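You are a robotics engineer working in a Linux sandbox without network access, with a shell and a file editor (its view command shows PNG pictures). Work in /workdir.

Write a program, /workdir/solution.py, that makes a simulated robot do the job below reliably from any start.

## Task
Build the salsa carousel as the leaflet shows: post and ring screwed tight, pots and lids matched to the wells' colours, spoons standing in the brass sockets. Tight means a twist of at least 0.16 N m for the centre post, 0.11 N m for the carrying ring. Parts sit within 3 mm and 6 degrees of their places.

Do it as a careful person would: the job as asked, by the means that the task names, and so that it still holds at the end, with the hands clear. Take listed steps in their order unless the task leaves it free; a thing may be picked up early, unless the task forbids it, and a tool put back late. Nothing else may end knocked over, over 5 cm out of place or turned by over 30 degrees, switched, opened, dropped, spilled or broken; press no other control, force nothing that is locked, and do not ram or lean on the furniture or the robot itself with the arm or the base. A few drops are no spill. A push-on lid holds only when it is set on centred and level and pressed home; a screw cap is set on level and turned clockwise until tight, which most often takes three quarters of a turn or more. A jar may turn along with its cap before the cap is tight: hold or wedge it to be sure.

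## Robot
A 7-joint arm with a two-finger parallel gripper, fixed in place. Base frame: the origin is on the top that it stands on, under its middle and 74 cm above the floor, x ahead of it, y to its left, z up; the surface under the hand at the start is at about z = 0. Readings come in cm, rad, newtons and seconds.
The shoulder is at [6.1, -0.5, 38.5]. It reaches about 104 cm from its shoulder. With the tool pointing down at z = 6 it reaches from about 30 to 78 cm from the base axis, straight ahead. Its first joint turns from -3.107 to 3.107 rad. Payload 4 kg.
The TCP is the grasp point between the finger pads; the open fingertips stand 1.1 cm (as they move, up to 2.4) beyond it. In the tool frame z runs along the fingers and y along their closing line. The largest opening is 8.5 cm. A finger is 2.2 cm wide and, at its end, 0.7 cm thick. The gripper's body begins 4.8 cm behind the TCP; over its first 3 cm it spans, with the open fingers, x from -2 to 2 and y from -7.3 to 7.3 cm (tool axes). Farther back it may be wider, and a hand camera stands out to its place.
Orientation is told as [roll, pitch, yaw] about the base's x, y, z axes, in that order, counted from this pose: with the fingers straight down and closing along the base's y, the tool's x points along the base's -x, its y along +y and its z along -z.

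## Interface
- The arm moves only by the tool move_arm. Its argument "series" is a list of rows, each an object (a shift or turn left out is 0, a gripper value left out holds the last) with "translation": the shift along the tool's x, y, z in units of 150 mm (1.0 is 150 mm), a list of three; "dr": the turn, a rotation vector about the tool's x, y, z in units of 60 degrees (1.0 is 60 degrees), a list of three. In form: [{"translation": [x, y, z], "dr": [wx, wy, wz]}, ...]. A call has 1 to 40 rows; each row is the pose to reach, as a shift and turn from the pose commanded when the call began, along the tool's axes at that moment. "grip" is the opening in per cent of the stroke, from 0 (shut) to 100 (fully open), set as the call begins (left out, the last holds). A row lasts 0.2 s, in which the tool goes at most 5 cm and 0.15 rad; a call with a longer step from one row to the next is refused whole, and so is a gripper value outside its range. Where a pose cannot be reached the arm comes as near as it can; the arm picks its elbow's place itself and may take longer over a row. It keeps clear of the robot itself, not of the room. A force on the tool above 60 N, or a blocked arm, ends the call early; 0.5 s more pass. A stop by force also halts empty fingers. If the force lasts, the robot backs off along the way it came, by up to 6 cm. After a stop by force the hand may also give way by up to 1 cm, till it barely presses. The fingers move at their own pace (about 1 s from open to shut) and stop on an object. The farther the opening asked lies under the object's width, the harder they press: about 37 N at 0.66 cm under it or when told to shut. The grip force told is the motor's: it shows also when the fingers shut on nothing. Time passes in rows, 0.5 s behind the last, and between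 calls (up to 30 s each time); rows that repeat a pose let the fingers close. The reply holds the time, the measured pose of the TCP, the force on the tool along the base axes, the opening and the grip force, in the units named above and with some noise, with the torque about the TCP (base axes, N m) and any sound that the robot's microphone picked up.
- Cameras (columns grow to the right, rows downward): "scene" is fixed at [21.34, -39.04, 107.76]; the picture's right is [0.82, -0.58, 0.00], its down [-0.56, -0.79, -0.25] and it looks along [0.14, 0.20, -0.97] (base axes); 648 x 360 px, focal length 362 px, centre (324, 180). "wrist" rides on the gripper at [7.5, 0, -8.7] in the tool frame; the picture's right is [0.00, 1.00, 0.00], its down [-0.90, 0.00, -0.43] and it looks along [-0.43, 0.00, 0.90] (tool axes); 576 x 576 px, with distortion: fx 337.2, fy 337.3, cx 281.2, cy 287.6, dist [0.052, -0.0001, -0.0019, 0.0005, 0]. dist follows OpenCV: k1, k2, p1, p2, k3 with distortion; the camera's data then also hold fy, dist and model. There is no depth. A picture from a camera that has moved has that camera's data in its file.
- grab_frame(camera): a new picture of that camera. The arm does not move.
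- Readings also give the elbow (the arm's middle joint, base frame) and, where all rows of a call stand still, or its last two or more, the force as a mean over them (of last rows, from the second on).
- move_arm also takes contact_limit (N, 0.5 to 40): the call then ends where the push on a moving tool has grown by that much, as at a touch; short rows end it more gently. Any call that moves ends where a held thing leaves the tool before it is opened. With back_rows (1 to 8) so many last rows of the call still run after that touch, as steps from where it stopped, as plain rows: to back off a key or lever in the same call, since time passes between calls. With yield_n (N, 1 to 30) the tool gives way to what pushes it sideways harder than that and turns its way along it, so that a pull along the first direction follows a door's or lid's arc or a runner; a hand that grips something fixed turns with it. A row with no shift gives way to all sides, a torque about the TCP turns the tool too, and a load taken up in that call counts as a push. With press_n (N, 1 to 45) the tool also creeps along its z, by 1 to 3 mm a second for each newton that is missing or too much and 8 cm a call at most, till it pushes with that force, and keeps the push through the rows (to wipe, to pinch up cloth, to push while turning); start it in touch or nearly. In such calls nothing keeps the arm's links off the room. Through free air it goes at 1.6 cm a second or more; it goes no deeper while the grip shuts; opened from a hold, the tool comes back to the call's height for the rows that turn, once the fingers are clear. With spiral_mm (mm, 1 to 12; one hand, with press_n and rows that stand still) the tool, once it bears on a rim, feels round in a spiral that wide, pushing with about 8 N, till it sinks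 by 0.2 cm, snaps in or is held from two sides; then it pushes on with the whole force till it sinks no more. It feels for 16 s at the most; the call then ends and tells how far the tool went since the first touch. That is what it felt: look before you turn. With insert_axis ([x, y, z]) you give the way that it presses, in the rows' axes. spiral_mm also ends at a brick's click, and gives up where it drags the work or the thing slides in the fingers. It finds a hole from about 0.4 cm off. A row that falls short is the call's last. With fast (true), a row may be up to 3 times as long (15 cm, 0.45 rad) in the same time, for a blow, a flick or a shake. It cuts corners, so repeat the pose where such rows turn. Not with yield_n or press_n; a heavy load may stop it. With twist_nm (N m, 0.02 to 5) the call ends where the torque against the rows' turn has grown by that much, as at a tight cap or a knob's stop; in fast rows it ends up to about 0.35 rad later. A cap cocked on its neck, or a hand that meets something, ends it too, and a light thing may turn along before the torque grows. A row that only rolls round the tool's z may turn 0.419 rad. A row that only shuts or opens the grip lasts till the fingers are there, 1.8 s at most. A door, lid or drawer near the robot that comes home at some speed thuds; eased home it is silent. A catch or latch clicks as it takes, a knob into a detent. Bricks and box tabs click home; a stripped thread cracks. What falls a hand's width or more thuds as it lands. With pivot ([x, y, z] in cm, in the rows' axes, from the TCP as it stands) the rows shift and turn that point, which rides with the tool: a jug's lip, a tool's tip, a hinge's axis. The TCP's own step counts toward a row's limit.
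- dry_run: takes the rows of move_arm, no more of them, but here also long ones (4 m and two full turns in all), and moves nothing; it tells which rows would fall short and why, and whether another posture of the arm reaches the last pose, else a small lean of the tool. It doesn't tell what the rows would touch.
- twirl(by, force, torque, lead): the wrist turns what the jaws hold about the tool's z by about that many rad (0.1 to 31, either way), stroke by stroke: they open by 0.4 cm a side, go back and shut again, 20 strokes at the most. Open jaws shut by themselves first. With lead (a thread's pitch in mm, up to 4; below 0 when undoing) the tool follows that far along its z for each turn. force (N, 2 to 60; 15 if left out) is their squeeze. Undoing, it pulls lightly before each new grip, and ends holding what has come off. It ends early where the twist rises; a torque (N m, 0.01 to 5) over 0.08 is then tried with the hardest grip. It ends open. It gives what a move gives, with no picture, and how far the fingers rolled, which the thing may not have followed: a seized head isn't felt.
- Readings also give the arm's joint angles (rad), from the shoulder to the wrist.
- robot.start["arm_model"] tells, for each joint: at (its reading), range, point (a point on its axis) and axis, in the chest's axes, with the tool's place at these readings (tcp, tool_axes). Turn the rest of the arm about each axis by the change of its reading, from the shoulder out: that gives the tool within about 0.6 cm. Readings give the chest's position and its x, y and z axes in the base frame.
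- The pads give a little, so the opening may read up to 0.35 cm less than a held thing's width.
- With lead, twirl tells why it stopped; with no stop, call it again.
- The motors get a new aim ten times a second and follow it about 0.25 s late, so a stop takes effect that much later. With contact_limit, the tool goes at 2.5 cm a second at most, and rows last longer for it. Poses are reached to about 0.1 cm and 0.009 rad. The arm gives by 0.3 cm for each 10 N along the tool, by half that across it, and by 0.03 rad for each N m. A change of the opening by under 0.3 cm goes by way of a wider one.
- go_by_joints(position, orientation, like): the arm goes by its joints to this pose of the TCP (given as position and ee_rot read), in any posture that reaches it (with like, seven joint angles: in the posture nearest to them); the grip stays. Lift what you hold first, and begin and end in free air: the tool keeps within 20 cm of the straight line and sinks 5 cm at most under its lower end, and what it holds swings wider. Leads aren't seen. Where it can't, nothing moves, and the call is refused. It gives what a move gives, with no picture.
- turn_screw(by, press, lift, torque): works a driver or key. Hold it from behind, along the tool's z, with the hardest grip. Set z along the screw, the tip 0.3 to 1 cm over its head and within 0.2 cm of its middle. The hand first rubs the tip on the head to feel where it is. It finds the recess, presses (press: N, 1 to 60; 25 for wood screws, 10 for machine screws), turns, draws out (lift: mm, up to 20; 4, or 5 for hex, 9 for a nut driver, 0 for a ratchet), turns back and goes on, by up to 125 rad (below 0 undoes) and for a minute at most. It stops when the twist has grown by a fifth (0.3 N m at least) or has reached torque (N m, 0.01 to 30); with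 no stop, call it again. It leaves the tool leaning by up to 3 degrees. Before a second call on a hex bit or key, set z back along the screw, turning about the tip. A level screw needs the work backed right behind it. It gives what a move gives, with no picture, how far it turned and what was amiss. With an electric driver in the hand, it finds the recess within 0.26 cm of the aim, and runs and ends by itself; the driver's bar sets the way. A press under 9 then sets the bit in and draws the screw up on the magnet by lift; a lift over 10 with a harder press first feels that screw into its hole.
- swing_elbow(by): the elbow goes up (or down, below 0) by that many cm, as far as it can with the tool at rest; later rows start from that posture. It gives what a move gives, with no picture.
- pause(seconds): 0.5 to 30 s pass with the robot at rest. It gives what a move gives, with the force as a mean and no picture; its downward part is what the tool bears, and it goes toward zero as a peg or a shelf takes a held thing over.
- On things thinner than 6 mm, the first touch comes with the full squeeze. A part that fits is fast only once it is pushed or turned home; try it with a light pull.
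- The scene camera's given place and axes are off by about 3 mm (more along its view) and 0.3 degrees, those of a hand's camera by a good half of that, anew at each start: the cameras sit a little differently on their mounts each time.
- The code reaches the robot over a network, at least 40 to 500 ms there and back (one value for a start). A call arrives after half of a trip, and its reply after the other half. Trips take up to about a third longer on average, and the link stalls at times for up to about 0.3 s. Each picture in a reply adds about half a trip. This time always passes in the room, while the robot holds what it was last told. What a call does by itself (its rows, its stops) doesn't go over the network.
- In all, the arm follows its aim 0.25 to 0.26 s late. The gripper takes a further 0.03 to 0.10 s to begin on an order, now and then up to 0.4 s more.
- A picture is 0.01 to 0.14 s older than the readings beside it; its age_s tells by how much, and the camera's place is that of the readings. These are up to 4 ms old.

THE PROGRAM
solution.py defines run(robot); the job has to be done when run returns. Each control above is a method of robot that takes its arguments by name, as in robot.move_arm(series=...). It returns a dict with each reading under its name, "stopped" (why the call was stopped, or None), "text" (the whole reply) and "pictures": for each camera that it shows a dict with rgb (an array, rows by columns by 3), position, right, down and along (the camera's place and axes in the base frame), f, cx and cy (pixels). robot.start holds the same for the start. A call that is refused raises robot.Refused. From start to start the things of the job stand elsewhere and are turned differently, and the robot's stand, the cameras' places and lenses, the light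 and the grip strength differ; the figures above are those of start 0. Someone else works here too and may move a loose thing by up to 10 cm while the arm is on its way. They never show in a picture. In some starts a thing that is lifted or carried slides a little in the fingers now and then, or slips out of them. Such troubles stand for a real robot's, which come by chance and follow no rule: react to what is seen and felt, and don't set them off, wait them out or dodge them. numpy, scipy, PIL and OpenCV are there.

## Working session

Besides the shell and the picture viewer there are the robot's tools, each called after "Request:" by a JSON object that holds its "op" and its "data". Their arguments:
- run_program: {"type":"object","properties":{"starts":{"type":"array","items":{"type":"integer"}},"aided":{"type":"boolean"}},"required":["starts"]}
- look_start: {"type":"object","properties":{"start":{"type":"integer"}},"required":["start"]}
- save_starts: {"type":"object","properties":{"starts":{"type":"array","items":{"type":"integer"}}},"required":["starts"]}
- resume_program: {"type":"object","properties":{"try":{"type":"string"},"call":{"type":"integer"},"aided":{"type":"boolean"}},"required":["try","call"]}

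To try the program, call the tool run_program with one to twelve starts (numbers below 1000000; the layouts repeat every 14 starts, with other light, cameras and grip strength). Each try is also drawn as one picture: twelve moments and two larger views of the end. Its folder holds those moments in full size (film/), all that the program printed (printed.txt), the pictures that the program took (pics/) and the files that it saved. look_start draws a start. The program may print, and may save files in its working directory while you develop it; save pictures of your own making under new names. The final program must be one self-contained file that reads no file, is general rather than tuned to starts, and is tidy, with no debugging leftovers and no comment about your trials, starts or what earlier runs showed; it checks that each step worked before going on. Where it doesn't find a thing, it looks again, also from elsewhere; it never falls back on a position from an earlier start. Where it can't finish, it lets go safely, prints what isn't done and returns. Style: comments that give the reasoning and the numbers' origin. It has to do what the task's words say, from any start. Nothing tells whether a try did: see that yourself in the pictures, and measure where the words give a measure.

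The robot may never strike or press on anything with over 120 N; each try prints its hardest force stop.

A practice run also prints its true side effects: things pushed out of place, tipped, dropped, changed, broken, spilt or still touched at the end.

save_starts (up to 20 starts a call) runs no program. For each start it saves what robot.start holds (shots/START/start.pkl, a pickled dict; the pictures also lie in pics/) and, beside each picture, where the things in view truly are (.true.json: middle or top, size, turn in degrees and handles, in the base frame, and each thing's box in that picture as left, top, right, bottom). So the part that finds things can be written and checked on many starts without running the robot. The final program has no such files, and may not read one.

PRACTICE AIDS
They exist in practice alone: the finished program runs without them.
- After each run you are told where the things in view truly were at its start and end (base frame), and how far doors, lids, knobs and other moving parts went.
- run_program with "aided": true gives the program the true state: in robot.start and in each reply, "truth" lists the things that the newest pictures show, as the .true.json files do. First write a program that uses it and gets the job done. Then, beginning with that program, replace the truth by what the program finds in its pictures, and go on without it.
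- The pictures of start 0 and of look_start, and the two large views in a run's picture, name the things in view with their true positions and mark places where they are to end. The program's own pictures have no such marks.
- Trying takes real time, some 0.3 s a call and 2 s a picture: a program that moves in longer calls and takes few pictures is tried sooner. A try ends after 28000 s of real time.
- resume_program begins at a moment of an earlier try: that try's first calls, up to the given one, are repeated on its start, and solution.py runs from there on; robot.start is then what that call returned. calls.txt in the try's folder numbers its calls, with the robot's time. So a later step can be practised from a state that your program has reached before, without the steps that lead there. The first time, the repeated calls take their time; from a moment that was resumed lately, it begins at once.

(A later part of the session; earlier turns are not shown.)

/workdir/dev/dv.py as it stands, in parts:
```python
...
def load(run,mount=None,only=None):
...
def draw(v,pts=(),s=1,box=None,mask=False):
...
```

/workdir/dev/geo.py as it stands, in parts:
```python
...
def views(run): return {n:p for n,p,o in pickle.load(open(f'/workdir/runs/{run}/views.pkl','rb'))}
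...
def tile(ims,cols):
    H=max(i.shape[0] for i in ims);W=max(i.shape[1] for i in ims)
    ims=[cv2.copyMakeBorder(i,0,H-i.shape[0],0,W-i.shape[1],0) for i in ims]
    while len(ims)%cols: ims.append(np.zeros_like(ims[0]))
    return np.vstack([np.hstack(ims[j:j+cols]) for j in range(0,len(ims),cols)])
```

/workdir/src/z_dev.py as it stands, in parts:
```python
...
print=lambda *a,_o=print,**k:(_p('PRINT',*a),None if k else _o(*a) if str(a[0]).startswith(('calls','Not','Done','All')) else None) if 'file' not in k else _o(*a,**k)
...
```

View /workdir/runs/015_start3/film.png

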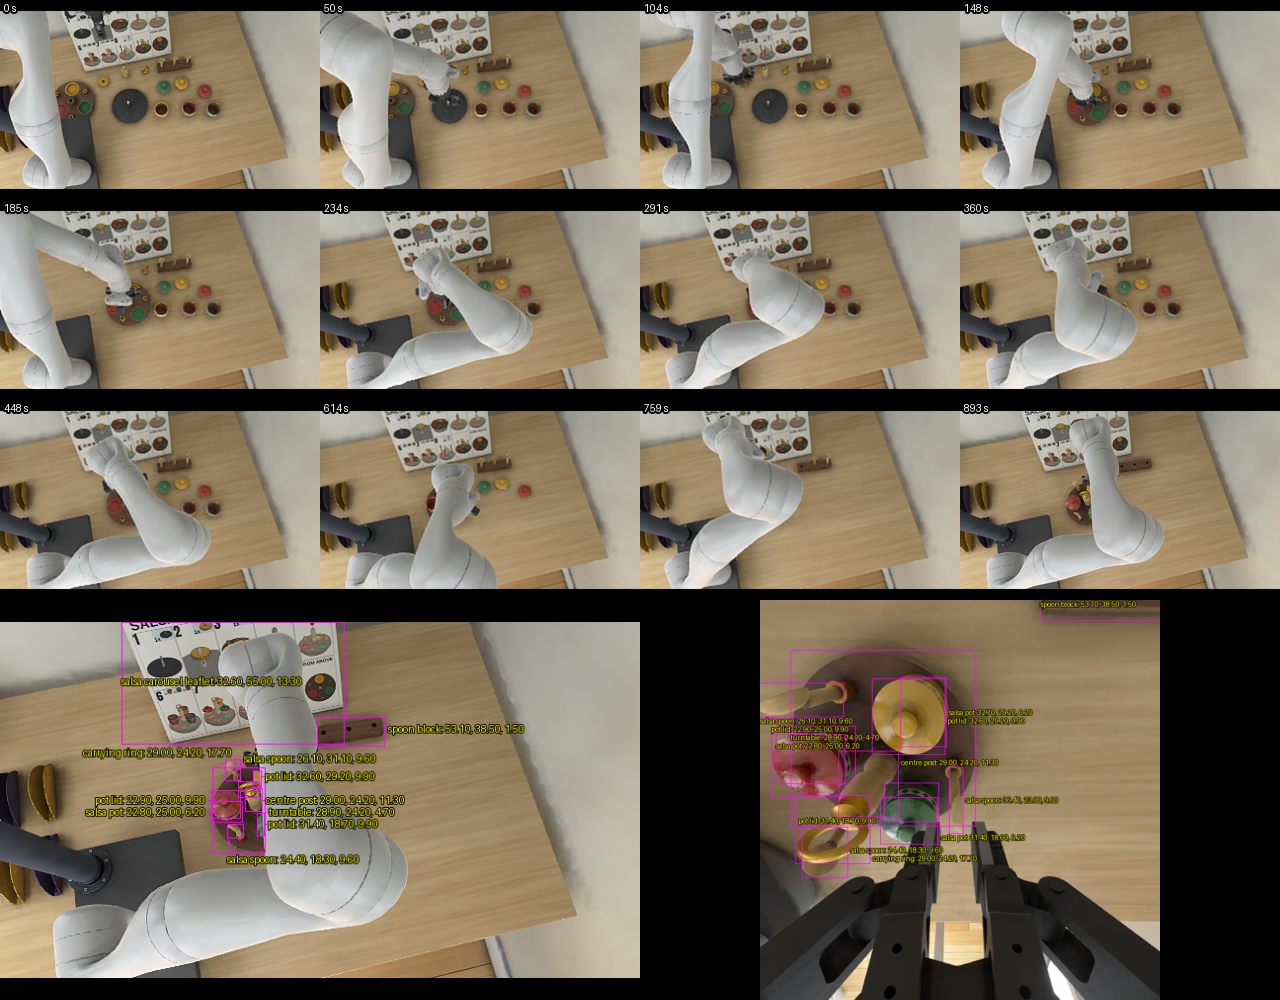

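```bash
cd /workdir; for s in 3 4; do echo == $s; awk '/^SET_IN/{p=1} /^(LET_GO|SCREW)/{p=0} p' runs/015_start$s/log.txt | grep -v look | awk '/^SET_IN/{print; skip=1; next} /measure/{skip=0} !skip' | sed -e 's/move_ //; s/the commanded pose now.*//; s/the force on the tool changed by as much as was asked//; s/ j7 [-0-9.]*//; s/ T [-0-9.]*//;s/the tool went since the first touch//' -e "s/'contact_limit'/cl/; s/'press_n': 8, 'spiral_mm'/SP/" | cut -c1-170; done | head -150
```

```text
== 3
SET_IN bearing ring
  measure foot True sup 0.98 n 146 [29.0,24.2,0.0] err [-0.0,-0.0,0.0] tilt 0.0/0  
  measure bearing ring True sup 0.92 n 60 [28.97,24.3,9.03] err [-0.03,-0.01,0.03] tilt 0.6/0 hand [0.04,-0.01,2.33][-0.006,0.004,-1.0] 
  c 36 1  [29.0,24.21,10.66] [0.01,-0.0,-2.35] F [-0.2,-0.4,-1.2] w 4.71 t 111.1  
  c 37 18 {cl: 5} [29.01,24.17,4.19] [0.0,-0.0,-2.35] F [0.1,0.4,1.3] w 4.65 t 115.5 STOP row 18: ; 
SET_IN turntable
  measure turntable True sup 0.85 n 473 [29.04,24.18,9.15] err [-0.06,-0.02,0.08] yaw -0.2 tilt 0.1/0 hand [-0.06,-0.0,4.17][0.0,-0.0,-1.0] 
  c 56 1  [29.02,24.31,12.54] [0.0,0.0,-2.09] F [-0.8,-0.1,-3.3] w 3.61 t 142.0  
  c 57 1  [29.01,24.31,12.44] [0.0,-0.0,-2.09] F [-0.9,-0.6,-3.3] w 3.61 t 143.0  
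  c 58 15 {cl: 5} [28.99,24.32,6.99] [0.0,-0.0,-2.09] F [1.2,-0.5,-3.2] w 3.61 t 146.8 STOP row 15: ; 
SET_IN centre post
  measure turntable True sup 0.98 n 644 [28.97,24.26,2.8] err [0.07,-0.04,0.03] yaw 0.0 tilt 0.0/0  
  measure centre post True sup 0.87 n 78 [28.91,24.3,9.05] err [0.0,-0.01,0.02] tilt 0.2/0 hand [-0.01,-0.02,7.23][0.003,0.002,-1.0] 
  c 78 1  [28.9,24.28,15.54] [0.0,0.0,-0.52] F [0.1,-0.4,-0.2] w 2.71 t 172.2  
  c 79 1  [28.9,24.31,15.45] [0.0,0.0,-0.52] F [0.5,0.3,0.4] w 2.71 t 173.3  
  c 80 1  [29.01,24.27,15.56] [0.0,0.0,-0.52] F [-0.8,-0.9,-0.7] w 2.71 t 174.2  
  c 81 5 {cl: 5} [28.97,24.19,14.26] [0.0,0.0,-0.52] F [0.5,-0.2,0.3] w 2.71 t 176.1 STOP row 5: ; 
SET_IN carrying ring
  measure turntable True sup 0.95 n 668 [28.92,24.31,2.8] err [0.02,0.01,0.03] yaw -0.1 tilt 0.0/0  
  measure carrying ring True sup 0.93 n 14 [28.86,24.46,17.24] err [0.01,0.05,-0.0] yaw 0.1 tilt 1.2/0 hand [-0.02,-0.01,4.13][0.021,0.002,-1.0] 
  c 170 1  [28.84,24.38,20.68] [0.0,0.02,3.14] F [-0.6,-0.6,-0.3] w 0.59 t 332.3  
  c 171 1  [28.84,24.37,20.7] [0.0,0.02,3.14] F [0.1,-0.5,-0.7] w 0.59 t 333.3  
  c 172 1  [28.82,24.37,20.65] [0.0,0.03,-3.14] F [-1.1,0.1,0.1] w 0.59 t 334.2  
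  c 173 4 {cl: 5} [28.7,24.29,20.2] [0.0,0.02,-3.14] F [-0.2,0.2,1.2] w 0.59 t 335.6 STOP row 3: ; 
  c 174 2 {SP: 3} [28.97,24.17,19.61] [-0.0,0.02,-3.14] F [-0.4,0.1,6.4] w 0.59 t 341.7 STOP row 2: it sank and bears again, or is held from two sides; the commanded pose
  c 175 2 {cl: 5} [28.97,24.17,19.61] [-0.0,0.02,-3.14] F [0.2,0.3,0.5] w 0.59 t 343.3 STOP row 2: ; 
SET_IN yellow pot
  measure turntable True sup 0.91 n 276 [28.94,24.31,2.8] err [0.04,0.01,0.03] yaw -0.2 tilt 0.0/0  
  measure yellow pot True sup 0.84 n 167 [32.0,29.75,5.48] err [0.01,0.05,0.01] tilt 0.2/0 hand [0.48,0.01,4.54][-0.095,-0.005,-0.995] 
  c 295 1  [32.06,29.63,9.3] [-0.01,-0.1,-2.1] F [0.3,0.5,-0.7] w 5.98 t 548.6  
  c 296 1  [32.07,29.66,9.33] [-0.01,-0.1,-2.1] F [1.2,0.3,-0.4] w 5.98 t 549.6  
  c 297 1  [31.99,29.69,9.46] [0.0,-0.09,-2.09] F [0.2,1.2,-1.2] w 5.98 t 550.6  
  c 298 5 {cl: 5} [31.99,29.64,8.17] [-0.0,-0.09,-2.1] F [-0.3,-0.1,0.1] w 5.98 t 552.4 STOP row 5: ; 
SET_IN red pot
  measure turntable True sup 0.96 n 335 [28.99,24.29,2.8] err [0.09,-0.01,0.03] yaw -0.1 tilt 0.0/0  
  measure red pot True sup 0.72 n 142 [22.94,24.03,5.47] err [0.02,0.03,0.0] tilt 0.4/0 hand [0.99,-0.01,4.48][-0.192,-0.0,-0.981] 
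  c 319 1  [23.16,24.15,9.31] [-0.0,-0.19,-0.27] F [0.5,-0.3,-1.2] w 5.94 t 583.3  
  c 320 1  [22.96,24.33,9.42] [0.0,-0.19,-0.27] F [0.2,-0.3,-0.9] w 5.94 t 584.3  
  c 321 1  [22.89,24.32,9.34] [0.0,-0.19,-0.27] F [0.7,-1.1,-1.3] w 5.94 t 585.2  
  c 322 4 {cl: 5} [22.8,24.28,8.2] [0.0,-0.19,-0.27] F [-0.5,0.5,0.8] w 5.94 t 586.9 STOP row 4: ; 
SET_IN green pot
  measure turntable True sup 0.91 n 256 [28.97,24.32,2.8] err [0.07,0.02,0.03] yaw -0.2 tilt 0.0/0  
  measure green pot True sup 0.79 n 154 [31.91,18.79,5.47] err [0.01,-0.03,0.1] tilt 0.4/0 hand [0.55,-0.0,4.52][-0.101,-0.002,-0.995] 
  c 343 1  [31.99,18.9,9.31] [-0.0,-0.11,2.35] F [-0.3,0.1,-0.7] w 5.93 t 617.3  
  c 344 1  [32.12,18.99,9.42] [-0.0,-0.09,2.35] F [-1.0,-0.1,-1.2] w 5.93 t 618.3  
  c 345 1  [31.99,19.03,9.38] [-0.0,-0.1,2.35] F [-0.4,0.1,-0.4] w 5.93 t 619.3  
  c 346 5 {cl: 5} [31.91,18.98,8.17] [-0.0,-0.1,2.35] F [-0.7,-0.2,1.1] w 5.93 t 621.1 STOP row 5: ; 
SET_IN yellow lid
  measure turntable True sup 0.93 n 270 [28.95,24.34,2.8] err [0.05,0.04,0.03] yaw -0.2 tilt 0.0/0  
  measure yellow lid True sup 0.92 n 59 [32.05,29.75,10.15] err [0.04,0.05,0.06] tilt 0.1/0 hand [0.05,-0.01,4.2][-0.001,0.0,-1.0] 
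  c 366 1  [32.07,29.68,13.54] [0.0,0.0,-2.1] F [-0.2,0.0,-0.5] w 1.7 t 646.4  
  c 367 1  [32.18,29.65,13.56] [0.0,0.0,-2.1] F [-0.1,-0.1,-0.6] w 1.7 t 647.4  
  c 368 1  [32.16,29.66,13.56] [0.0,0.0,-2.1] F [-0.5,0.8,-0.5] w 1.7 t 648.3  
  c 369 4 {cl: 5} [32.14,29.7,12.44] [0.0,0.0,-2.1] F [0.5,-0.6,0.7] w 1.7 t 650.0 STOP row 4: ; 
SET_IN red lid
  measure turntable True sup 0.91 n 328 [28.97,24.3,2.8] err [0.07,-0.0,0.03] yaw -0.2 tilt 0.0/0  
  measure red lid True sup 0.93 n 55 [23.0,24.49,10.04] err [-0.0,-0.01,0.05] tilt 0.1/0 hand [0.43,-0.02,4.16][-0.093,0.005,-0.996] 
  c 389 1  [22.99,24.37,13.48] [0.0,-0.09,-0.26] F [0.4,0.8,-0.9] w 1.76 t 679.3  
  c 390 1  [22.78,24.31,13.71] [0.0,-0.09,-0.26] F [-0.2,-0.3,-1.4] w 1.76 t 680.2  
  c 391 1  [22.76,24.24,13.68] [0.0,-0.09,-0.26] F [0.4,1.0,-0.6] w 1.76 t 681.2  
  c 392 5 {cl: 5} [22.77,24.15,12.42] [0.0,-0.09,-0.26] F [-0.5,1.0,1.1] w 1.76 t 683.1 STOP row 5: ; 
SET_IN green lid
  measure turntable True sup 0.94 n 271 [28.97,24.3,2.8] err [0.07,0.0,0.03] yaw -0.2 tilt 0.0/0  
  measure green lid True sup 0.92 n 57 [32.11,18.89,9.82] err [0.01,-0.02,0.13] tilt 0.4/0 hand [0.0,-0.0,4.13][0.001,-0.0,-1.0] 
  c 412 1  [32.18,18.98,13.35] [0.0,0.0,2.09] F [-0.5,-0.1,-1.3] w 1.73 t 711.6  
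  c 413 1  [32.14,18.98,13.46] [0.0,0.0,2.09] F [0.2,-0.6,0.3] w 1.73 t 712.6  
  c 414 1  [32.03,18.99,13.46] [0.0,0.0,2.09] F [0.0,-0.2,-0.2] w 1.73 t 713.6  
  c 415 4 {cl: 5} [32.02,18.95,12.38] [0.0,0.0,2.09] F [-0.5,0.2,0.2] w 1.73 t 715.4 STOP row 4: ; 
SET_IN spoon 1
  measure turntable True sup 0.85 n 381 [28.95,24.28,2.8] err [0.05,-0.02,0.03] yaw -0.1 tilt 0.0/0  
  measure spoon 1 True sup 0.91 n 39 [25.24,30.64,8.05] err [0.06,0.0,0.15] yaw -0.1 tilt 1.5/0 hand [-0.06,0.03,10.54][0.017,-0.0,-1.0] 
  c 438 1  [25.08,30.65,17.78] [0.0,0.02,-2.62] F [-0.4,-0.1,-0.1] w 0.82 t 751.4  
  c 439 1  [25.07,30.67,17.65] [-0.0,0.02,-2.62] F [0.4,0.1,0.3] w 0.82 t 752.4  
  c 440 1  [25.12,30.58,17.79] [-0.0,0.02,-2.62] F [0.3,0.9,0.6] w 0.82 t 753.4  
  c 441 9 {cl: 5} [25.16,30.72,14.9] [-0.0,0.02,-2.62] F [-1.6,-0.4,1.4] w 0.82 t 755.9 STOP row 9: ; 
SET_IN spoon 2
  measure turntable True sup 0.86 n 384 [28.98,24.32,2.8] err [0.08,0.02,0.03] yaw 0.2 tilt 0.0/0  
  measure spoon 2 True sup 0.94 n 42 [25.21,18.06,7.84] err [-0.08,0.02,-0.06] yaw -0.7 tilt 0.5/1 hand [-0.1,-0.08,10.85][0.007,0.003,-1.0] 
  c 464 1  [25.28,17.97,18.02] [0.01,0.0,2.61] F [0.5,0.1,0.1] w 0.8 t 786.8  
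  c 465 1  [25.2,18.03,17.96] [0.0,0.01,2.6] F [-0.2,0.6,-1.5] w 0.8 t 787.7  
  c 466 1  [25.2,18.02,17.96] [0.0,0.01,2.6] F [-0.4,-0.6,0.8] w 0.8 t 788.6  
  c 467 9 {cl: 5} [25.32,17.88,17.33] [0.0,0.01,2.6] F [-0.5,0.6,3.8] w 0.8 t 790.3 STOP row 4: ; 
  c 468 2 {SP: 3} [24.9,18.09,14.9] [0.02,0.01,2.61] F [-0.2,-0.4,5.9] w 0.8 t 800.5 STOP row 2: it sank and bears again, or is held from two sides; the commanded pose is
  c 469 1 {cl: 5} [24.9,18.09,14.81] [0.02,0.01,2.61] F [0.7,-0.2,6.0] w 0.8 t 801.4  
SET_IN spoon 3
  measure turntable True sup 0.84 n 358 [29.0,24.28,2.8] err [-0.0,-0.02,0.03] yaw -0.6 tilt 0.0/0  
  measure spoon 3 True sup 0.88 n 45 [36.37,24.47,7.53] err [-0.06,-0.01,-0.38] yaw -0.4 tilt 4.0/0 hand [0.42,-0.05,11.19][-0.072,-0.002,-0.997] 
  c 492 1  [36.39,24.48,18.4] [-0.0,-0.07,-1.6] F [-0.5,0.3,-0.1] w 0.79 t 840.5  
  c 493 1  [36.38,24.46,18.27] [-0.0,-0.07,-1.59] F [-0.8,-0.3,-0.2] w 0.79 t 841.5  
  c 494 1  [36.38,24.46,18.28] [-0.0,-0.07,-1.6] F [-0.4,0.5,-0.3] w 0.79 t 842.5  
  c 495 9 {cl: 5} [36.45,24.4,17.39] [-0.0,-0.07,-1.59] F [0.0,-0.8,2.7] w 0.79 t 844.3 STOP row 5: ; 
  c 496 2 {SP: 3} [36.69,24.55,17.04] [-0.01,-0.07,-1.6] F [0.1,0.2,7.7] w 0.79 t 861.7  : [0.19, 0.13, -0.2]
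  c 497 6 {cl: 5} [36.66,24.52,17.12] [-0.0,-0.07,-1.6] F [-0.2,1.4,2.6] w 0.79 t 863.0 STOP row 3: ; 
  c 498 2 {SP: 3} [36.64,24.74,16.85] [0.0,-0.08,-1.61] F [-0.3,0.6,7.6] w 0.79 t 880.2  : [0.0, 0.27, -0.22]
  c 499 5 {cl: 5} [36.57,24.76,16.89] [0.0,-0.07,-1.6] F [0.0,1.5,2.8] w 0.79 t 881.4 STOP row 3: ; 
  c 500 2 {SP: 3} [36.36,25.04,15.64] [0.01,-0.08,-1.58] F [0.0,0.6,6.5] w 0.79 t 888.8 STOP row 2: it sank and bears again, or is held from two sides; the commanded pose
  c 501 2 {cl: 5} [36.39,25.05,15.63] [0.01,-0.08,-1.59] F [0.3,-0.1,3.3] w 0.79 t 890.1 STOP row 2: ; 
== 4
SET_IN bearing ring
  measure foot True sup 0.95 n 140 [30.27,26.59,0.0] err [0.07,-0.01,0.0] tilt 0.0/0  
  measure bearing ring True sup 0.94 n 63 [30.35,26.64,8.96] err [0.05,-0.06,0.06] tilt 0.1/0 hand [0.03,0.02,2.38][0.003,-0.0,-1.0] 
  c 40 1  [30.27,26.61,10.65] [0.0,0.0,-2.36] F [1.0,0.9,-1.7] w 4.74 t 131.7  
  c 41 1  [30.26,26.61,10.61] [0.0,0.0,-2.36] F [0.3,0.5,-1.7] w 4.74 t 132.8  
  c 42 1  [30.27,26.61,10.62] [0.0,0.0,-2.36] F [0.7,-0.1,-2.6] w 4.74 t 133.9  
  c 43 18 {cl: 5} [30.33,26.55,8.91] [0.0,0.0,-2.36] F [-0.3,0.6,-1.6] w 4.69 t 136.1 STOP row 7: ; 
  c 44 2 {SP: 3} [30.16,26.54,4.17] [-0.0,0.03,-2.36] F [-1.1,-0.7,4.3] w 4.65 t 151.9 STOP row 2: it sank and bears again, or is held from two sides; the commanded pose 
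  c 45 1 {cl: 5} [30.15,26.54,4.17] [-0.0,0.03,-2.36] F [-1.1,-0.4,-0.2] w 4.65 t 153.3 STOP row 1: ; 
SET_IN turntable
  measure turntable True sup 0.86 n 466 [30.38,26.62,9.13] err [0.09,0.02,0.06] yaw 0.0 tilt 0.1/0 hand [-0.1,0.04,4.1][0.004,-0.003,-1.0] 
  c 66 1  [30.28,26.67,12.48] [-0.0,0.01,-2.27] F [0.8,-0.7,-2.9] w 3.6 t 187.1  
  c 67 1  [30.35,26.74,12.35] [-0.0,0.01,-2.27] F [-0.5,0.0,-3.5] w 3.6 t 188.1  
  c 68 1  [30.26,26.65,12.37] [-0.0,0.0,-2.27] F [-0.2,0.4,-3.4] w 3.6 t 189.4  
  c 69 15 {cl: 5} [30.34,26.66,6.94] [-0.0,0.0,-2.27] F [0.5,0.5,-2.7] w 3.6 t 193.3 STOP row 15: ; 
SET_IN centre post
  measure turntable True sup 0.97 n 652 [30.3,26.64,2.8] err [0.0,0.04,0.03] yaw -0.1 tilt 0.0/0  
  measure centre post True sup 0.95 n 83 [30.4,26.68,9.04] err [-0.01,0.07,0.11] tilt 0.1/0 hand [-0.05,0.02,7.22][0.004,-0.0,-1.0] 
  c 88 1  [30.28,26.7,15.47] [0.0,0.0,-0.53] F [-0.7,0.4,0.8] w 2.7 t 220.7  
  c 89 1  [30.28,26.69,15.49] [0.0,0.0,-0.53] F [0.2,0.4,-1.1] w 2.7 t 221.8  
  c 90 1  [30.27,26.67,15.58] [-0.0,0.0,-0.53] F [0.3,-0.1,-0.2] w 2.7 t 222.9  
  c 91 5 {cl: 5} [30.37,26.59,15.05] [-0.01,0.0,-0.53] F [-1.2,-0.2,1.0] w 2.7 t 224.5 STOP row 4: ; 
  c 92 2 {SP: 3} [30.18,26.6,14.26] [0.0,0.0,-0.53] F [-1.1,-1.6,6.4] w 2.7 t 231.8 STOP row 2: it sank and bears again, or is held from two sides; the commanded pose is 
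  c 93 2 {cl: 5} [30.18,26.6,14.26] [0.0,0.0,-0.53] F [0.1,-0.6,0.3] w 2.7 t 233.2 STOP row 2: ; 
SET_IN carrying ring
  measure turntable True sup 0.96 n 676 [30.38,26.64,2.8] err [0.08,0.04,0.03] yaw -0.2 tilt 0.0/0  
  measure carrying ring True sup 1.00 n 18 [30.3,26.63,16.94] err [-0.03,0.03,-0.3] yaw 0.2 tilt 1.3/0 hand [-0.16,0.02,4.45][0.025,-0.002,-1.0] 
  c 175 1  [30.33,26.69,21.03] [-0.01,0.02,-3.14] F [-0.4,0.9,0.3] w 0.58 t 399.5  
  c 176 1  [30.43,26.59,21.02] [-0.0,0.03,-3.14] F [-0.3,-0.3,0.7] w 0.58 t 400.6  
  c 177 1  [30.44,26.6,21.02] [-0.0,0.03,-3.14] F [1.0,0.6,-0.2] w 0.58 t 401.7  
  c 178 4 {cl: 5} [30.49,26.66,20.23] [-0.0,0.03,-3.14] F [-1.0,0.4,0.8] w 0.58 t 403.4 STOP row 4: ; 
  c 179 2 {SP: 3} [30.16,26.64,19.63] [0.0,0.03,3.14] F [-0.0,-1.0,6.8] w 0.58 t 410.8 STOP row 2: it sank and bears again, or is held from two sides; the commanded pose 
  c 180 1 {cl: 5} [30.15,26.64,19.63] [0.0,0.03,3.14] F [-0.2,-0.7,-0.5] w 0.58 t 412.3 STOP row 1: ; 
SET_IN yellow pot
  measure turntable True sup 0.89 n 265 [30.4,26.69,2.8] err [0.1,-0.01,0.03] yaw -0.4 tilt 0.0/0  
  measure yellow pot True sup 0.83 n 163 [34.48,31.39,5.49] err [0.06,0.09,0.02] tilt 0.3/0 hand [0.36,-0.01,4.53][-0.099,0.007,-0.995] 
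  c 296 1  [34.38,31.59,9.38] [0.01,-0.1,-2.27] F [0.7,0.5,-1.3] w 5.91 t 628.3  
  c 297 1  [34.49,31.52,9.36] [0.01,-0.1,-2.27] F [0.6,0.4,0.0] w 5.91 t 629.3  
  c 298 5 {cl: 5} [34.5,31.47,8.25] [0.01,-0.1,-2.27] F [-0.2,-1.0,0.8] w 5.91 t 631.3 STOP row 5: ; 
SET_IN red pot
  measure turntable True sup 0.90 n 310 [30.34,26.68,2.8] err [0.04,0.08,0.03] yaw -0.4 tilt 0.0/0  
  measure red pot True sup 0.70 n 137 [24.35,27.73,5.52] err [0.03,0.04,0.05] tilt 0.4/0 hand [0.89,0.0,4.42][-0.193,0.005,-0.981] 
  c 319 1  [24.25,27.76,9.33] [0.01,-0.2,-0.44] F [0.0,-0.5,-1.2] w 5.9 t 664.5  
  c 320 5 {cl: 5} [24.26,27.75,8.17] [0.01,-0.2,-0.44] F [-0.2,-0.2,0.4] w 5.9 t 666.4 STOP row 5: ; 
SET_IN green pot
  measure turntable True sup 0.92 n 194 [30.34,26.64,2.8] err [0.04,0.04,0.03] yaw -0.4 tilt 0.0/0  
  measure green pot True sup 0.75 n 145 [32.52,20.6,5.5] err [0.01,0.01,0.03] tilt 0.2/0 hand [0.4,0.02,4.59][-0.097,-0.0,-0.995] 
  c 341 1  [32.47,20.72,9.4] [0.0,-0.09,1.92] F [-0.5,0.3,-1.0] w 5.87 t 700.4  
  c 342 4 {cl: 5} [32.47,20.74,8.26] [0.0,-0.09,1.92] F [-0.4,-1.4,0.5] w 5.87 t 702.2 STOP row 4: ; 
SET_IN yellow lid
  measure turntable True sup 0.86 n 293 [30.39,26.66,2.8] err [0.09,0.06,0.03] yaw -0.3 tilt 0.0/0  
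```

```bash
cd /workdir; cat > dev/moves.py <<'E'
import sys,pickle,numpy as np
# things whose true place changed between two looks while the hand was far from them
for run in sys.argv[1:]:
    V=pickle.load(open(f'/workdir/runs/{run}/views.pkl','rb')); known=[]; out=[]
    for n,p,o in V:
        for t in o.get('truth') or []:
            c=np.array(t['centre'])
            same=[k for k in known if k[0]==t['name']]
            if any(np.linalg.norm(k[1]-c)<0.6 for k in same): continue
            known.append((t['name'],c))
            limit={'salsa pot':3,'pot lid':3,'salsa spoon':3}.get(t['name'],1)
            if len(same)>=limit and t['foot_top_z'][0]<0.7 and 'position' in o and np.linalg.norm(c-o['position'])>1: out.append((n,t['name'],t['centre'],t['tilt']))
    print(run,len(V),out)
E
python dev/moves.py 015_start{1,2,3,4} 014_start1 $(cd runs; ls -d 013*) 2>&1 | cut -c1-400; tail -n 3 runs/013_start10/log.txt | cut -c1-200; sed -n '/LIFT centre post/,/SCREW/p' runs/015_start1/log.txt | cut -c1-220; head -c 1500 runs/015_start1/calls.txt
```

```text
015_start1 18 [('47_take_turntable', 'taco shell', [-17.0, 22.5, 3.1], 0)]
015_start2 22 [('49_take_turntable', 'taco shell', [-17.0, 22.5, 3.1], 0), ('52_take_turntable', 'taco shell', [-25.0, 22.5, 3.1], 0)]
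015_start3 62 [('45_take_turntable', 'taco shell', [-17.0, 22.5, 3.1], 0)]
015_start4 62 [('53_take_turntable', 'taco shell', [-17.0, 22.5, 3.1], 0)]
014_start1 13 [('48_take_turntable', 'taco shell', [-17.0, 22.5, 3.1], 0)]
013_start0 7 []
013_start1 7 [('sv3', 'taco shell', [-25.0, 39.5, 3.1], 0)]
013_start10 7 []
013_start13 7 [('sv3', 'taco shell', [-25.0, 39.5, 3.1], 0)]
013_start17 7 [('sv3', 'taco shell', [-25.0, 39.5, 3.1], 0)]
013_start2 7 [('sv3', 'taco shell', [-25.0, 39.5, 3.1], 0)]
013_start21 7 [('sv3', 'taco shell', [-25.0, 39.5, 3.1], 0)]
013_start4 7 [('sv3', 'taco shell', [-25.0, 39.5, 3.1], 0)]
013_start5 7 [('sv3', 'taco shell', [-25.0, 39.5, 3.1], 0)]
013_start6 7 [('sv3', 'taco shell', [-25.0, 39.5, 3.1], 0)]
013_start8 7 []
013_start9 7 []
LIFT centre post
  c 78 move_ 1  [30.08,41.26,8.0] [-0.0,-0.0,-2.35] F [-0.5,0.0,-0.7] T 0.0 w 2.77 j7 -0.403 t 179.9  
SET_IN centre post
  c 79 move_ 1  [30.09,41.29,9.73] [-0.0,-0.0,-2.35] F [0.0,-0.7,0.1] T 0.01 w 2.77 j7 -0.398 t 181.2  
  c 80 move_ 17  [29.47,24.69,16.44] [0.0,-0.0,-0.52] F [0.6,-0.6,-0.7] T -0.02 w 2.7 j7 1.107 t 185.5  
  c 81 move_ 1  [29.48,24.7,16.24] [0.0,-0.0,-0.53] F [0.1,-0.5,2.2] T -0.02 w 2.7 j7 1.1 t 186.6  
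  c 82 look
  measure turntable True sup 0.92 n 620 [29.54,24.77,2.8] err [0.04,-0.03,0.03] yaw -0.1 tilt 0.0/0  
  measure centre post False sup 0.40 n 36 [29.48,24.74,9.12] err [0.66,-0.47,2.49] tilt 0.3/17 BIG hand [0.02,0.01,7.13][-0.002,-0.002,-1.0] 
  c 83 move_ 1  [29.6,24.79,16.0] [0.0,-0.0,-0.53] F [0.8,-1.0,12.2] T 0.01 w 2.72 j7 1.089 t 188.6  
  c 84 move_ 1  [29.61,24.72,15.77] [0.0,-0.0,-0.52] F [1.6,-0.1,12.2] T -0.02 w 2.69 j7 1.098 t 189.7  
  c 85 move_ 1  [29.61,24.75,15.7] [0.0,-0.0,-0.52] F [0.8,-0.7,12.3] T 0.03 w 2.69 j7 1.096 t 190.9  
  c 86 move_ 5 {'contact_limit': 5} [29.46,24.8,13.88] [0.0,0.0,-0.52] F [-0.2,-1.1,13.2] T 0.0 w 2.69 j7 1.049 t 192.7  
SCREW centre post
1 1.1 s move_arm
2 2.2 s move_arm
3 7.0 s move_arm
4 7.4 s grab_frame
5 9.8 s move_arm
6 10.2 s grab_frame
7 12.8 s move_arm
8 13.2 s grab_frame
9 15.6 s move_arm
10 15.9 s grab_frame
11 43.9 s move_arm
12 44.9 s move_arm
13 45.3 s grab_frame
14 48.8 s move_arm
15 51.9 s move_arm
16 53.0 s move_arm
17 53.4 s grab_frame
18 55.0 s move_arm
19 60.0 s move_arm
20 60.3 s grab_frame
21 63.2 s move_arm
22 94.7 s move_arm
23 98.1 s move_arm
24 101.2 s move_arm
25 102.7 s move_arm
26 103.0 s grab_frame
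27 104.6 s move_arm
28 106.9 s move_arm
29 107.3 s grab_frame
30 109.5 s move_arm
31 110.8 s move_arm
32 112.1 s move_arm
33 114.3 s move_arm
34 115.4 s move_arm
35 115.8 s grab_frame
36 117.4 s move_arm
37 118.5 s move_arm
38 119.5 s move_arm
39 124.2 s move_arm
40 125.5 s move_arm
41 127.0 s move_arm
42 127.3 s grab_frame
43 129.5 s move_arm
44 130.9 s move_arm
45 133.5 s move_arm
46 134.8 s move_arm
47 135.2 s grab_frame
48 137.2 s move_arm
49 139.5 s move_arm
50 139.8 s grab_frame
51 141.6 s move_arm
52 142.6 s move_arm
53 144.2 s move_arm
54 145.3 s move_arm
55 147.0 s move_arm
56 148.9 s move_arm
57 151.6 s move_arm
58 152.7 s move_arm
59 153.1 s grab_frame
60 154.9 s move_arm
61 155.9 s move_arm
62 157.0 s move_arm
63 160.9 s move_arm
64 162.2 s move_arm
65 163.7 s move_arm
66 164.1 s grab_frame
67 166.2 s move_arm
68 167.3 s move_arm
69 169.4 s move_arm
70 170.5 s move_arm
71 170.8 s grab_frame
72 172.3 s move_arm
73 174.6 s move_arm
74 174.9 s grab_frame
75 176.2 s move_arm
76 tail: cannot open 'runs/013_start10/log.txt' for reading: No such file or directory
```

```bash
cd /workdir/dev; cat > q.py <<'E'
from dv import *
V=load('015_start1',only=lambda n:int(n.split('_')[0])>70)
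print(list(V))
for n,v in V.items():
    print(n,[ (t['centre'],t['tilt'],t['yaw'],t['foot_top_z']) for t in v.truth if t['name']=='centre post'], v.tool.p.round(2), v.o['gripper_width'])
W=load('015_start3',only=lambda n:'set_in' in n)
ims=[draw(v) for v in list(V.values())[:3]]+[draw(v) for n,v in W.items() if any(k in n for k in ('post','carry','spoon3'))]
cv2.imwrite('z.png',tile(ims,3))
E
python q.py; cat geo.py | head -20; ls ../runs/015_start1/pics | head
```

```text
['71_take_centrepost', '74_take_centrepost', '82_set_in_centrepost']
71_take_centrepost [([30.1, 41.4, 4.8], 0, 66.0, [0.0, 9.5])] [30.18 41.15 14.36] 4.57
74_take_centrepost [([30.1, 41.4, 4.8], 0, 66.0, [0.0, 9.5])] [30.19 41.39  7.25] 4.57
82_set_in_centrepost [([28.8, 25.2, 11.4], 17, 166.0, [6.3, 16.4])] [29.48 24.7  16.24] 2.7
import numpy as np, cv2, pickle
from scipy.spatial.transform import Rotation as Rot
class Cam:
    def __init__(s,p,corr=None):
        s.p=np.array(p['position'],float); R=np.array([p['right'],p['down'],p['along']],float).T
        u,_,vt=np.linalg.svd(R); s.R=u@vt
        if corr is not None:
            s.p=s.p+s.R@corr[:3]; s.R=s.R@Rot.from_rotvec(corr[3:]).as_matrix()
        s.f=np.array([p['f'],p.get('fy',p['f'])]); s.c=np.array([p['cx'],p['cy']]); s.d=np.array(p.get('dist',np.zeros(5)),float); s.rgb=p['rgb']
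    def proj(s,P):
        Q=(np.asarray(P,float)-s.p)@s.R; x=Q[...,0]/Q[...,2]; y=Q[...,1]/Q[...,2]; r2=x*x+y*y
        k1,k2,p1,p2,k3=s.d; g=1+r2*(k1+r2*(k2+r2*k3))
        return np.stack([x*g+2*p1*x*y+p2*(r2+2*x*x),y*g+p1*(r2+2*y*y)+2*p2*x*y],-1)*s.f+s.c
    def ray(s,uv):
        K=np.array([[s.f[0],0,s.c[0]],[0,s.f[1],s.c[1]],[0,0,1]])
        n=cv2.undistortPoints(np.array(uv,float).reshape(-1,1,2),K,s.d).reshape(-1,2)
        d=np.c_[n,np.ones(len(n))]@s.R.T
        return d/np.linalg.norm(d,axis=1,keepdims=True)
    def onz(s,uv,z):
        d=s.ray(uv); return s.p+d*((z-s.p[2])/d[:,2])[:,None]
000_scene.json
000_scene.png
000_wrist.json
000_wrist.png
005_wrist.json
005_wrist.png
007_wrist.json
007_wrist.png
010_wrist.json
010_wrist.png
```

View /workdir/dev/z.png

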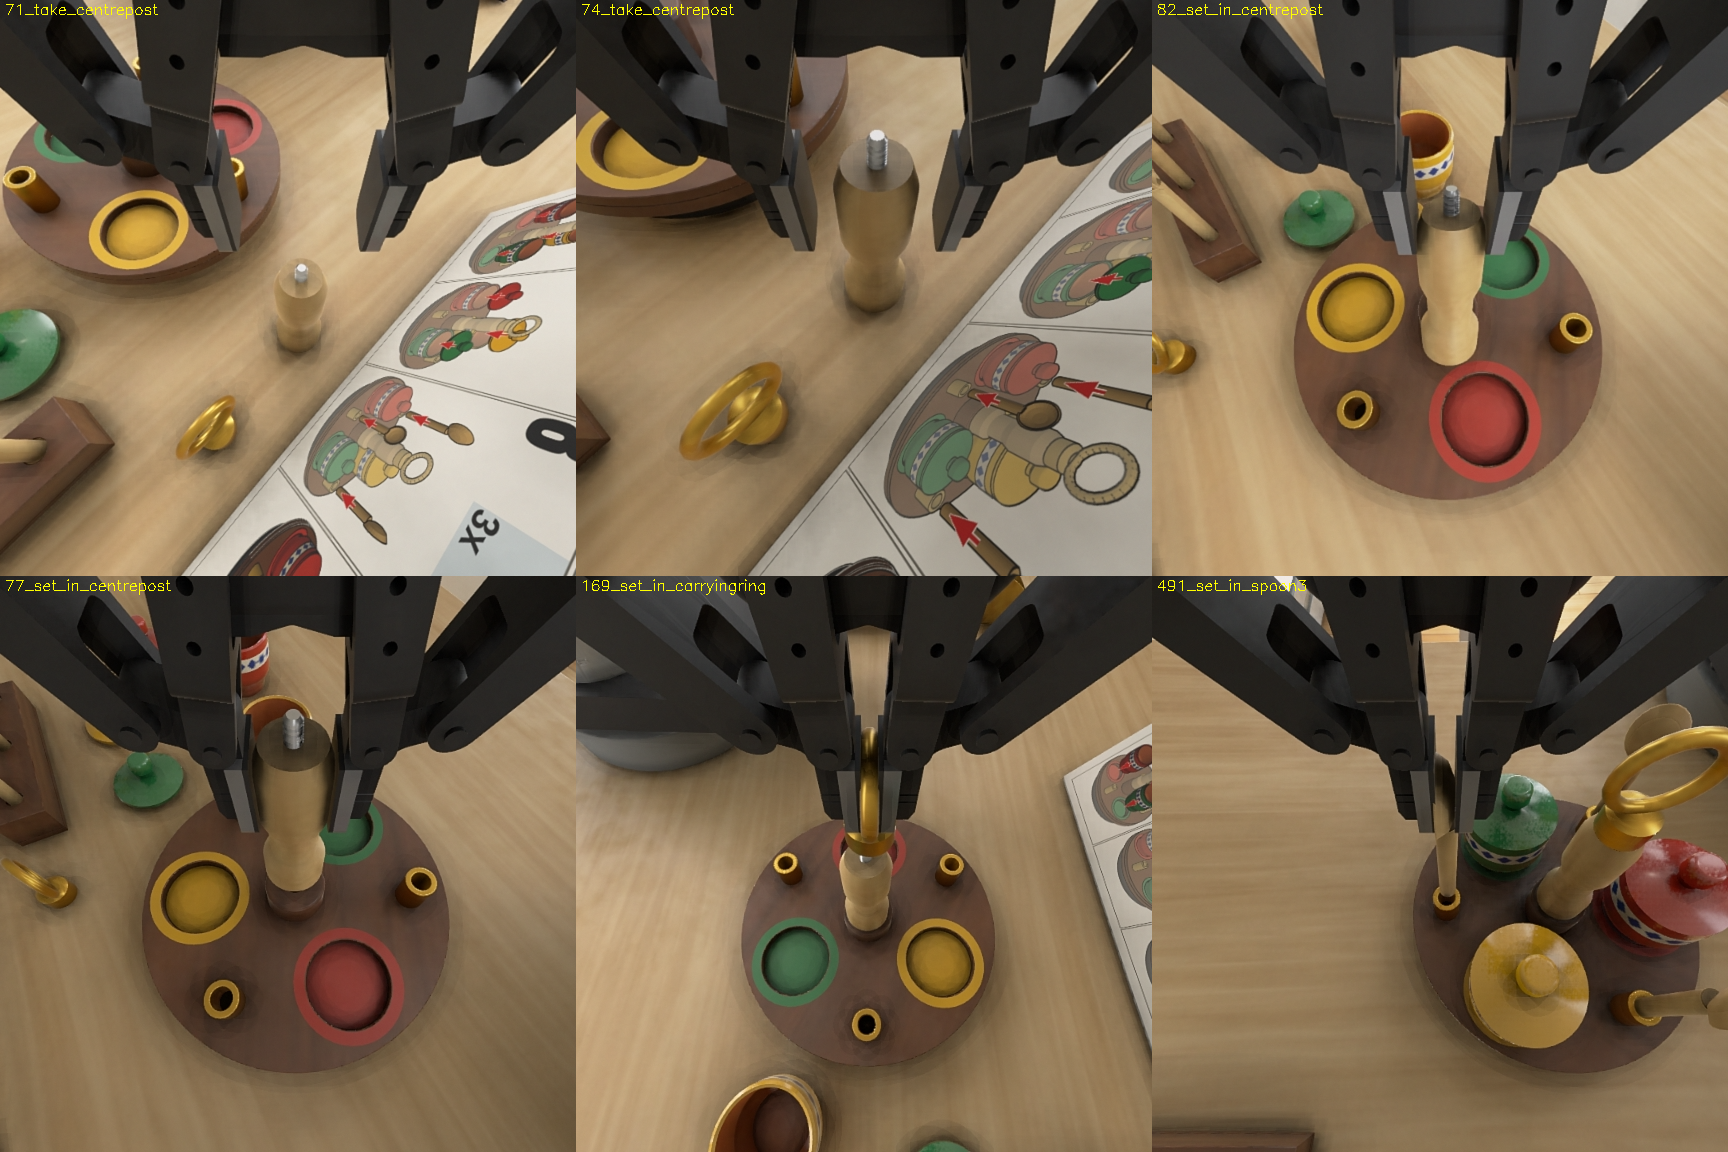

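```bash
cd /workdir; f() { sed -e 's/move_ //; s/the commanded pose.*//; s/the force on the tool changed by as much as was asked//' | cut -c1-165; }; sed -n '/SCREW centre/,/LET_GO/p' runs/015_start3/log.txt | f | awk 'NR<16 || NR>52'; echo; sed -n '/SCREW carry/,/LET_GO/p' runs/015_start3/log.txt | f | tail -n 32
```

```text
SCREW centre post
  c 82 21 {'press_n': 4.5, 'twist_nm': 0.1} [29.0,24.19,14.21] [0.0,0.0,-3.12] F [-1.3,-0.3,5.2] T 0.02 w 2.71 j7 -0.656 t 181.1  
  c 83 15 {'press_n': 4.5, 'twist_nm': 0.1} [28.99,24.16,14.17] [0.0,0.0,1.31] F [-1.8,-2.5,4.6] T 0.04 w 2.71 j7 -1.908 t 184.8  
  c 84 1 {'grip': 50.6} [29.0,24.15,14.16] [0.0,0.0,1.31] F [-0.1,0.2,0.3] T 0.01 w 4.27 j7 -1.908 t 186.6  
  c 85 1  [28.96,24.17,14.06] [0.0,0.0,1.31] F [0.0,0.3,-0.5] T 0.01 w 4.27 j7 -1.904 t 187.6  
  c 86 1  [29.01,24.26,14.07] [0.0,0.0,1.32] F [-0.4,-0.1,-0.2] T 0.0 w 4.27 j7 -1.901 t 188.5  
  c 87 6  [29.1,24.21,14.13] [0.0,-0.0,-2.76] F [1.1,-0.3,0.1] T -0.01 w 4.27 j7 -0.476 t 190.9  
  c 88 6  [29.05,24.2,14.15] [-0.0,-0.0,-0.55] F [0.0,-0.2,-0.5] T 0.0 w 4.27 j7 0.923 t 193.2  
  c 89 1  [29.03,24.26,14.0] [-0.0,0.0,-0.56] F [0.5,-0.3,0.0] T -0.02 w 4.27 j7 0.916 t 194.2  
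  c 90 1  [28.98,24.25,14.11] [-0.0,-0.0,-0.56] F [0.1,0.9,-1.0] T -0.03 w 4.27 j7 0.911 t 195.1  
  c 91 1 {'grip': 0.0} [28.99,24.2,14.13] [-0.0,-0.0,-0.56] F [-0.5,-0.8,0.3] T -0.04 w 2.81 j7 0.913 t 196.5  
  c 92 21 {'press_n': 4.5, 'twist_nm': 0.1} [29.01,24.21,14.08] [-0.0,-0.0,3.13] F [-0.6,-2.9,2.5] T 0.02 w 2.81 j7 -0.838 t 201.4  
  c 93 13 {'press_n': 4.5, 'twist_nm': 0.1} [28.99,24.19,14.04] [-0.0,-0.0,1.46] F [-2.2,-3.5,5.9] T 0.05 w 2.81 j7 -1.913 t 204.8  
  c 94 1 {'grip': 50.6} [28.99,24.19,14.04] [-0.0,-0.0,1.46] F [-0.2,-0.2,0.0] T -0.01 w 4.3 j7 -1.913 t 206.5  
  c 95 1  [28.9,24.23,13.91] [-0.0,-0.0,1.46] F [0.5,0.3,0.2] T 0.01 w 4.3 j7 -1.911 t 207.5  
  c 133 pause 0 {'seconds': 0.5} [28.85,24.17,13.46] [0.0,-0.0,-2.95] F [0.5,-0.3,0.2] T 0.17 w 2.76 j7 -1.717 t 286.4  
  c 134 pause 0 {'seconds': 0.5} [28.85,24.17,13.46] [0.0,-0.0,-2.95] F [0.2,0.1,0.0] T 0.18 w 2.76 j7 -1.717 t 287.6  
  c 135 pause 0 {'seconds': 0.5} [28.85,24.17,13.46] [0.0,-0.0,-2.95] F [-0.1,-0.1,-0.1] T 0.14 w 2.76 j7 -1.717 t 288.8  
  c 136 pause 0 {'seconds': 0.5} [28.85,24.17,13.46] [0.0,-0.0,-2.95] F [0.2,0.0,0.1] T 0.17 w 2.76 j7 -1.717 t 290.1  
  c 137 1  [28.84,24.18,13.46] [0.0,-0.0,-2.99] F [3.0,-1.5,0.7] T 0.17 w 2.76 j7 -1.754 t 291.0  
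  c 138 pause 0 {'seconds': 0.5} [28.84,24.18,13.46] [0.0,-0.0,-2.99] F [2.6,-0.3,0.3] T 0.18 w 2.76 j7 -1.754 t 292.2  
  c 139 pause 0 {'seconds': 0.5} [28.84,24.18,13.46] [0.0,0.0,-2.99] F [2.8,-0.1,0.3] T 0.2 w 2.76 j7 -1.754 t 293.5  
  c 140 pause 0 {'seconds': 0.5} [28.84,24.18,13.46] [0.0,0.0,-2.99] F [2.6,-0.2,0.2] T 0.2 w 2.76 j7 -1.754 t 294.8  
  c 141 pause 0 {'seconds': 0.5} [28.84,24.18,13.46] [0.0,0.0,-2.99] F [2.6,-0.4,-0.1] T 0.2 w 2.76 j7 -1.754 t 296.0  
  c 142 1  [28.84,24.18,13.46] [0.0,-0.0,-3.02] F [1.2,2.5,0.6] T 0.22 w 2.76 j7 -1.782 t 296.9  
  c 143 pause 0 {'seconds': 0.5} [28.84,24.18,13.46] [0.0,-0.0,-3.02] F [1.8,2.0,-0.0] T 0.24 w 2.76 j7 -1.782 t 298.2  
  c 144 pause 0 {'seconds': 0.5} [28.84,24.18,13.46] [0.0,-0.0,-3.02] F [1.4,2.0,-0.2] T 0.23 w 2.76 j7 -1.782 t 299.4  
  c 145 pause 0 {'seconds': 0.5} [28.84,24.18,13.46] [-0.0,0.0,-3.02] F [1.6,2.1,0.2] T 0.16 w 2.76 j7 -1.784 t 300.7  
  c 146 pause 0 {'seconds': 0.5} [28.84,24.18,13.46] [-0.0,0.0,-3.02] F [1.7,1.9,-0.4] T 0.21 w 2.76 j7 -1.784 t 302.0  
  c 147 1  [28.85,24.19,13.46] [0.0,-0.0,-3.06] F [-2.6,1.0,0.0] T 0.23 w 2.76 j7 -1.813 t 303.0  
  c 148 pause 0 {'seconds': 0.5} [28.85,24.19,13.46] [0.0,-0.0,-3.06] F [-2.5,1.1,0.0] T 0.26 w 2.76 j7 -1.813 t 304.2  
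  c 149 pause 0 {'seconds': 0.5} [28.85,24.18,13.46] [0.0,-0.0,-3.06] F [-2.3,1.1,0.1] T 0.25 w 2.76 j7 -1.813 t 305.5  
  c 150 pause 0 {'seconds': 0.5} [28.85,24.18,13.46] [0.0,-0.0,-3.06] F [-2.2,1.1,0.3] T 0.26 w 2.76 j7 -1.813 t 306.7  
  c 151 pause 0 {'seconds': 0.5} [28.85,24.18,13.46] [0.0,-0.0,-3.06] F [-2.4,1.2,0.6] T 0.23 w 2.76 j7 -1.815 t 308.1  
LET_GO centre post

  c 247 pause 0 {'seconds': 0.5} [29.08,24.27,19.06] [0.0,-0.0,-2.84] F [0.1,-0.5,0.0] T 0.09 w 0.59 j7 -1.691 t 486.6  
  c 248 1  [29.08,24.27,19.06] [0.0,-0.0,-2.88] F [0.4,0.1,-0.4] T 0.15 w 0.59 j7 -1.726 t 487.6  
  c 249 pause 0 {'seconds': 0.5} [29.08,24.27,19.06] [0.0,-0.0,-2.88] F [0.4,-0.4,-0.0] T 0.12 w 0.59 j7 -1.728 t 488.9  
  c 250 pause 0 {'seconds': 0.5} [29.08,24.27,19.06] [0.0,-0.0,-2.88] F [0.0,-0.4,-0.1] T 0.08 w 0.59 j7 -1.728 t 490.1  
  c 251 pause 0 {'seconds': 0.5} [29.08,24.27,19.06] [0.0,-0.0,-2.88] F [0.1,-0.1,0.1] T 0.1 w 0.59 j7 -1.728 t 491.4  
  c 252 pause 0 {'seconds': 0.5} [29.08,24.27,19.06] [0.0,-0.0,-2.88] F [0.4,-0.6,-0.2] T 0.07 w 0.59 j7 -1.728 t 492.7  
  c 253 1  [29.08,24.26,19.05] [0.0,-0.0,-2.92] F [0.7,-1.0,0.7] T 0.12 w 0.59 j7 -1.763 t 493.6  
  c 254 pause 0 {'seconds': 0.5} [29.08,24.26,19.05] [0.0,-0.0,-2.92] F [0.3,-0.3,0.1] T 0.13 w 0.59 j7 -1.765 t 494.9  
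  c 255 pause 0 {'seconds': 0.5} [29.08,24.26,19.05] [0.0,-0.0,-2.92] F [0.2,-0.3,0.2] T 0.14 w 0.59 j7 -1.765 t 496.2  
  c 256 pause 0 {'seconds': 0.5} [29.08,24.26,19.05] [0.0,-0.0,-2.92] F [0.2,-0.2,0.2] T 0.15 w 0.59 j7 -1.765 t 497.4  
  c 257 pause 0 {'seconds': 0.5} [29.08,24.26,19.05] [0.0,-0.0,-2.92] F [-0.1,-0.2,0.2] T 0.12 w 0.59 j7 -1.765 t 498.6  
  c 258 1  [29.08,24.25,19.05] [0.0,-0.0,-2.96] F [0.4,-0.7,0.2] T 0.15 w 0.59 j7 -1.798 t 499.6  
  c 259 pause 0 {'seconds': 0.5} [29.08,24.26,19.05] [0.0,0.0,-2.96] F [0.4,-0.6,-0.2] T 0.1 w 0.59 j7 -1.799 t 500.9  
  c 260 pause 0 {'seconds': 0.5} [29.08,24.26,19.05] [0.0,0.0,-2.96] F [-0.2,-0.3,0.2] T 0.1 w 0.59 j7 -1.799 t 502.2  
  c 261 pause 0 {'seconds': 0.5} [29.08,24.26,19.05] [0.0,0.0,-2.96] F [0.2,-0.1,-0.1] T 0.1 w 0.59 j7 -1.799 t 503.4  
  c 262 pause 0 {'seconds': 0.5} [29.08,24.26,19.05] [0.0,0.0,-2.96] F [0.0,-0.5,0.2] T 0.11 w 0.59 j7 -1.799 t 504.6  
  c 263 1  [29.08,24.25,19.05] [0.0,0.0,-3.0] F [0.2,0.1,1.2] T 0.15 w 0.59 j7 -1.833 t 505.6  
  c 264 pause 0 {'seconds': 0.5} [29.08,24.25,19.05] [0.0,0.0,-3.0] F [-0.0,-0.5,0.2] T 0.16 w 0.59 j7 -1.833 t 506.8  
  c 265 pause 0 {'seconds': 0.5} [29.08,24.25,19.05] [0.0,0.0,-3.0] F [0.0,-0.4,0.5] T 0.13 w 0.59 j7 -1.833 t 508.1  
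  c 266 pause 0 {'seconds': 0.5} [29.08,24.25,19.05] [0.0,0.0,-3.0] F [0.1,-0.4,0.2] T 0.15 w 0.59 j7 -1.834 t 509.4  
  c 267 pause 0 {'seconds': 0.5} [29.08,24.25,19.05] [0.0,0.0,-3.0] F [0.2,-0.3,-0.2] T 0.17 w 0.59 j7 -1.834 t 510.7  
  c 268 1  [29.08,24.25,19.05] [0.0,0.0,-3.04] F [-0.9,-0.4,0.2] T 0.15 w 0.59 j7 -1.869 t 511.7  
  c 269 pause 0 {'seconds': 0.5} [29.08,24.25,19.05] [0.0,0.0,-3.04] F [0.1,-0.2,0.2] T 0.14 w 0.59 j7 -1.869 t 512.9  
  c 270 pause 0 {'seconds': 0.5} [29.08,24.25,19.05] [0.0,0.0,-3.04] F [-0.0,-0.2,0.3] T 0.14 w 0.59 j7 -1.869 t 514.1  
  c 271 pause 0 {'seconds': 0.5} [29.08,24.25,19.05] [0.0,0.0,-3.04] F [0.1,-0.3,0.3] T 0.13 w 0.59 j7 -1.869 t 515.4  
  c 272 pause 0 {'seconds': 0.5} [29.08,24.25,19.05] [0.0,0.0,-3.04] F [-0.0,-0.4,0.0] T 0.12 w 0.59 j7 -1.869 t 516.7  
  c 273 1  [29.08,24.26,19.05] [0.0,0.0,-3.08] F [-1.5,-2.1,1.0] T 0.16 w 0.59 j7 -1.906 t 517.6  
  c 274 pause 0 {'seconds': 0.5} [29.09,24.26,19.05] [0.0,-0.0,-3.08] F [-2.7,-2.2,0.9] T 0.18 w 0.59 j7 -1.906 t 518.8  
  c 275 pause 0 {'seconds': 0.5} [29.09,24.26,19.05] [0.0,-0.0,-3.08] F [-2.7,-2.4,0.7] T 0.21 w 0.59 j7 -1.906 t 520.1  
  c 276 pause 0 {'seconds': 0.5} [29.09,24.26,19.05] [0.0,-0.0,-3.08] F [-2.4,-1.9,1.0] T 0.11 w 0.59 j7 -1.906 t 521.3  
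  c 277 pause 0 {'seconds': 0.5} [29.1,24.26,19.05] [0.0,-0.0,-3.08] F [-2.5,-2.2,0.9] T 0.18 w 0.59 j7 -1.906 t 522.6  
LET_GO carrying ring
```

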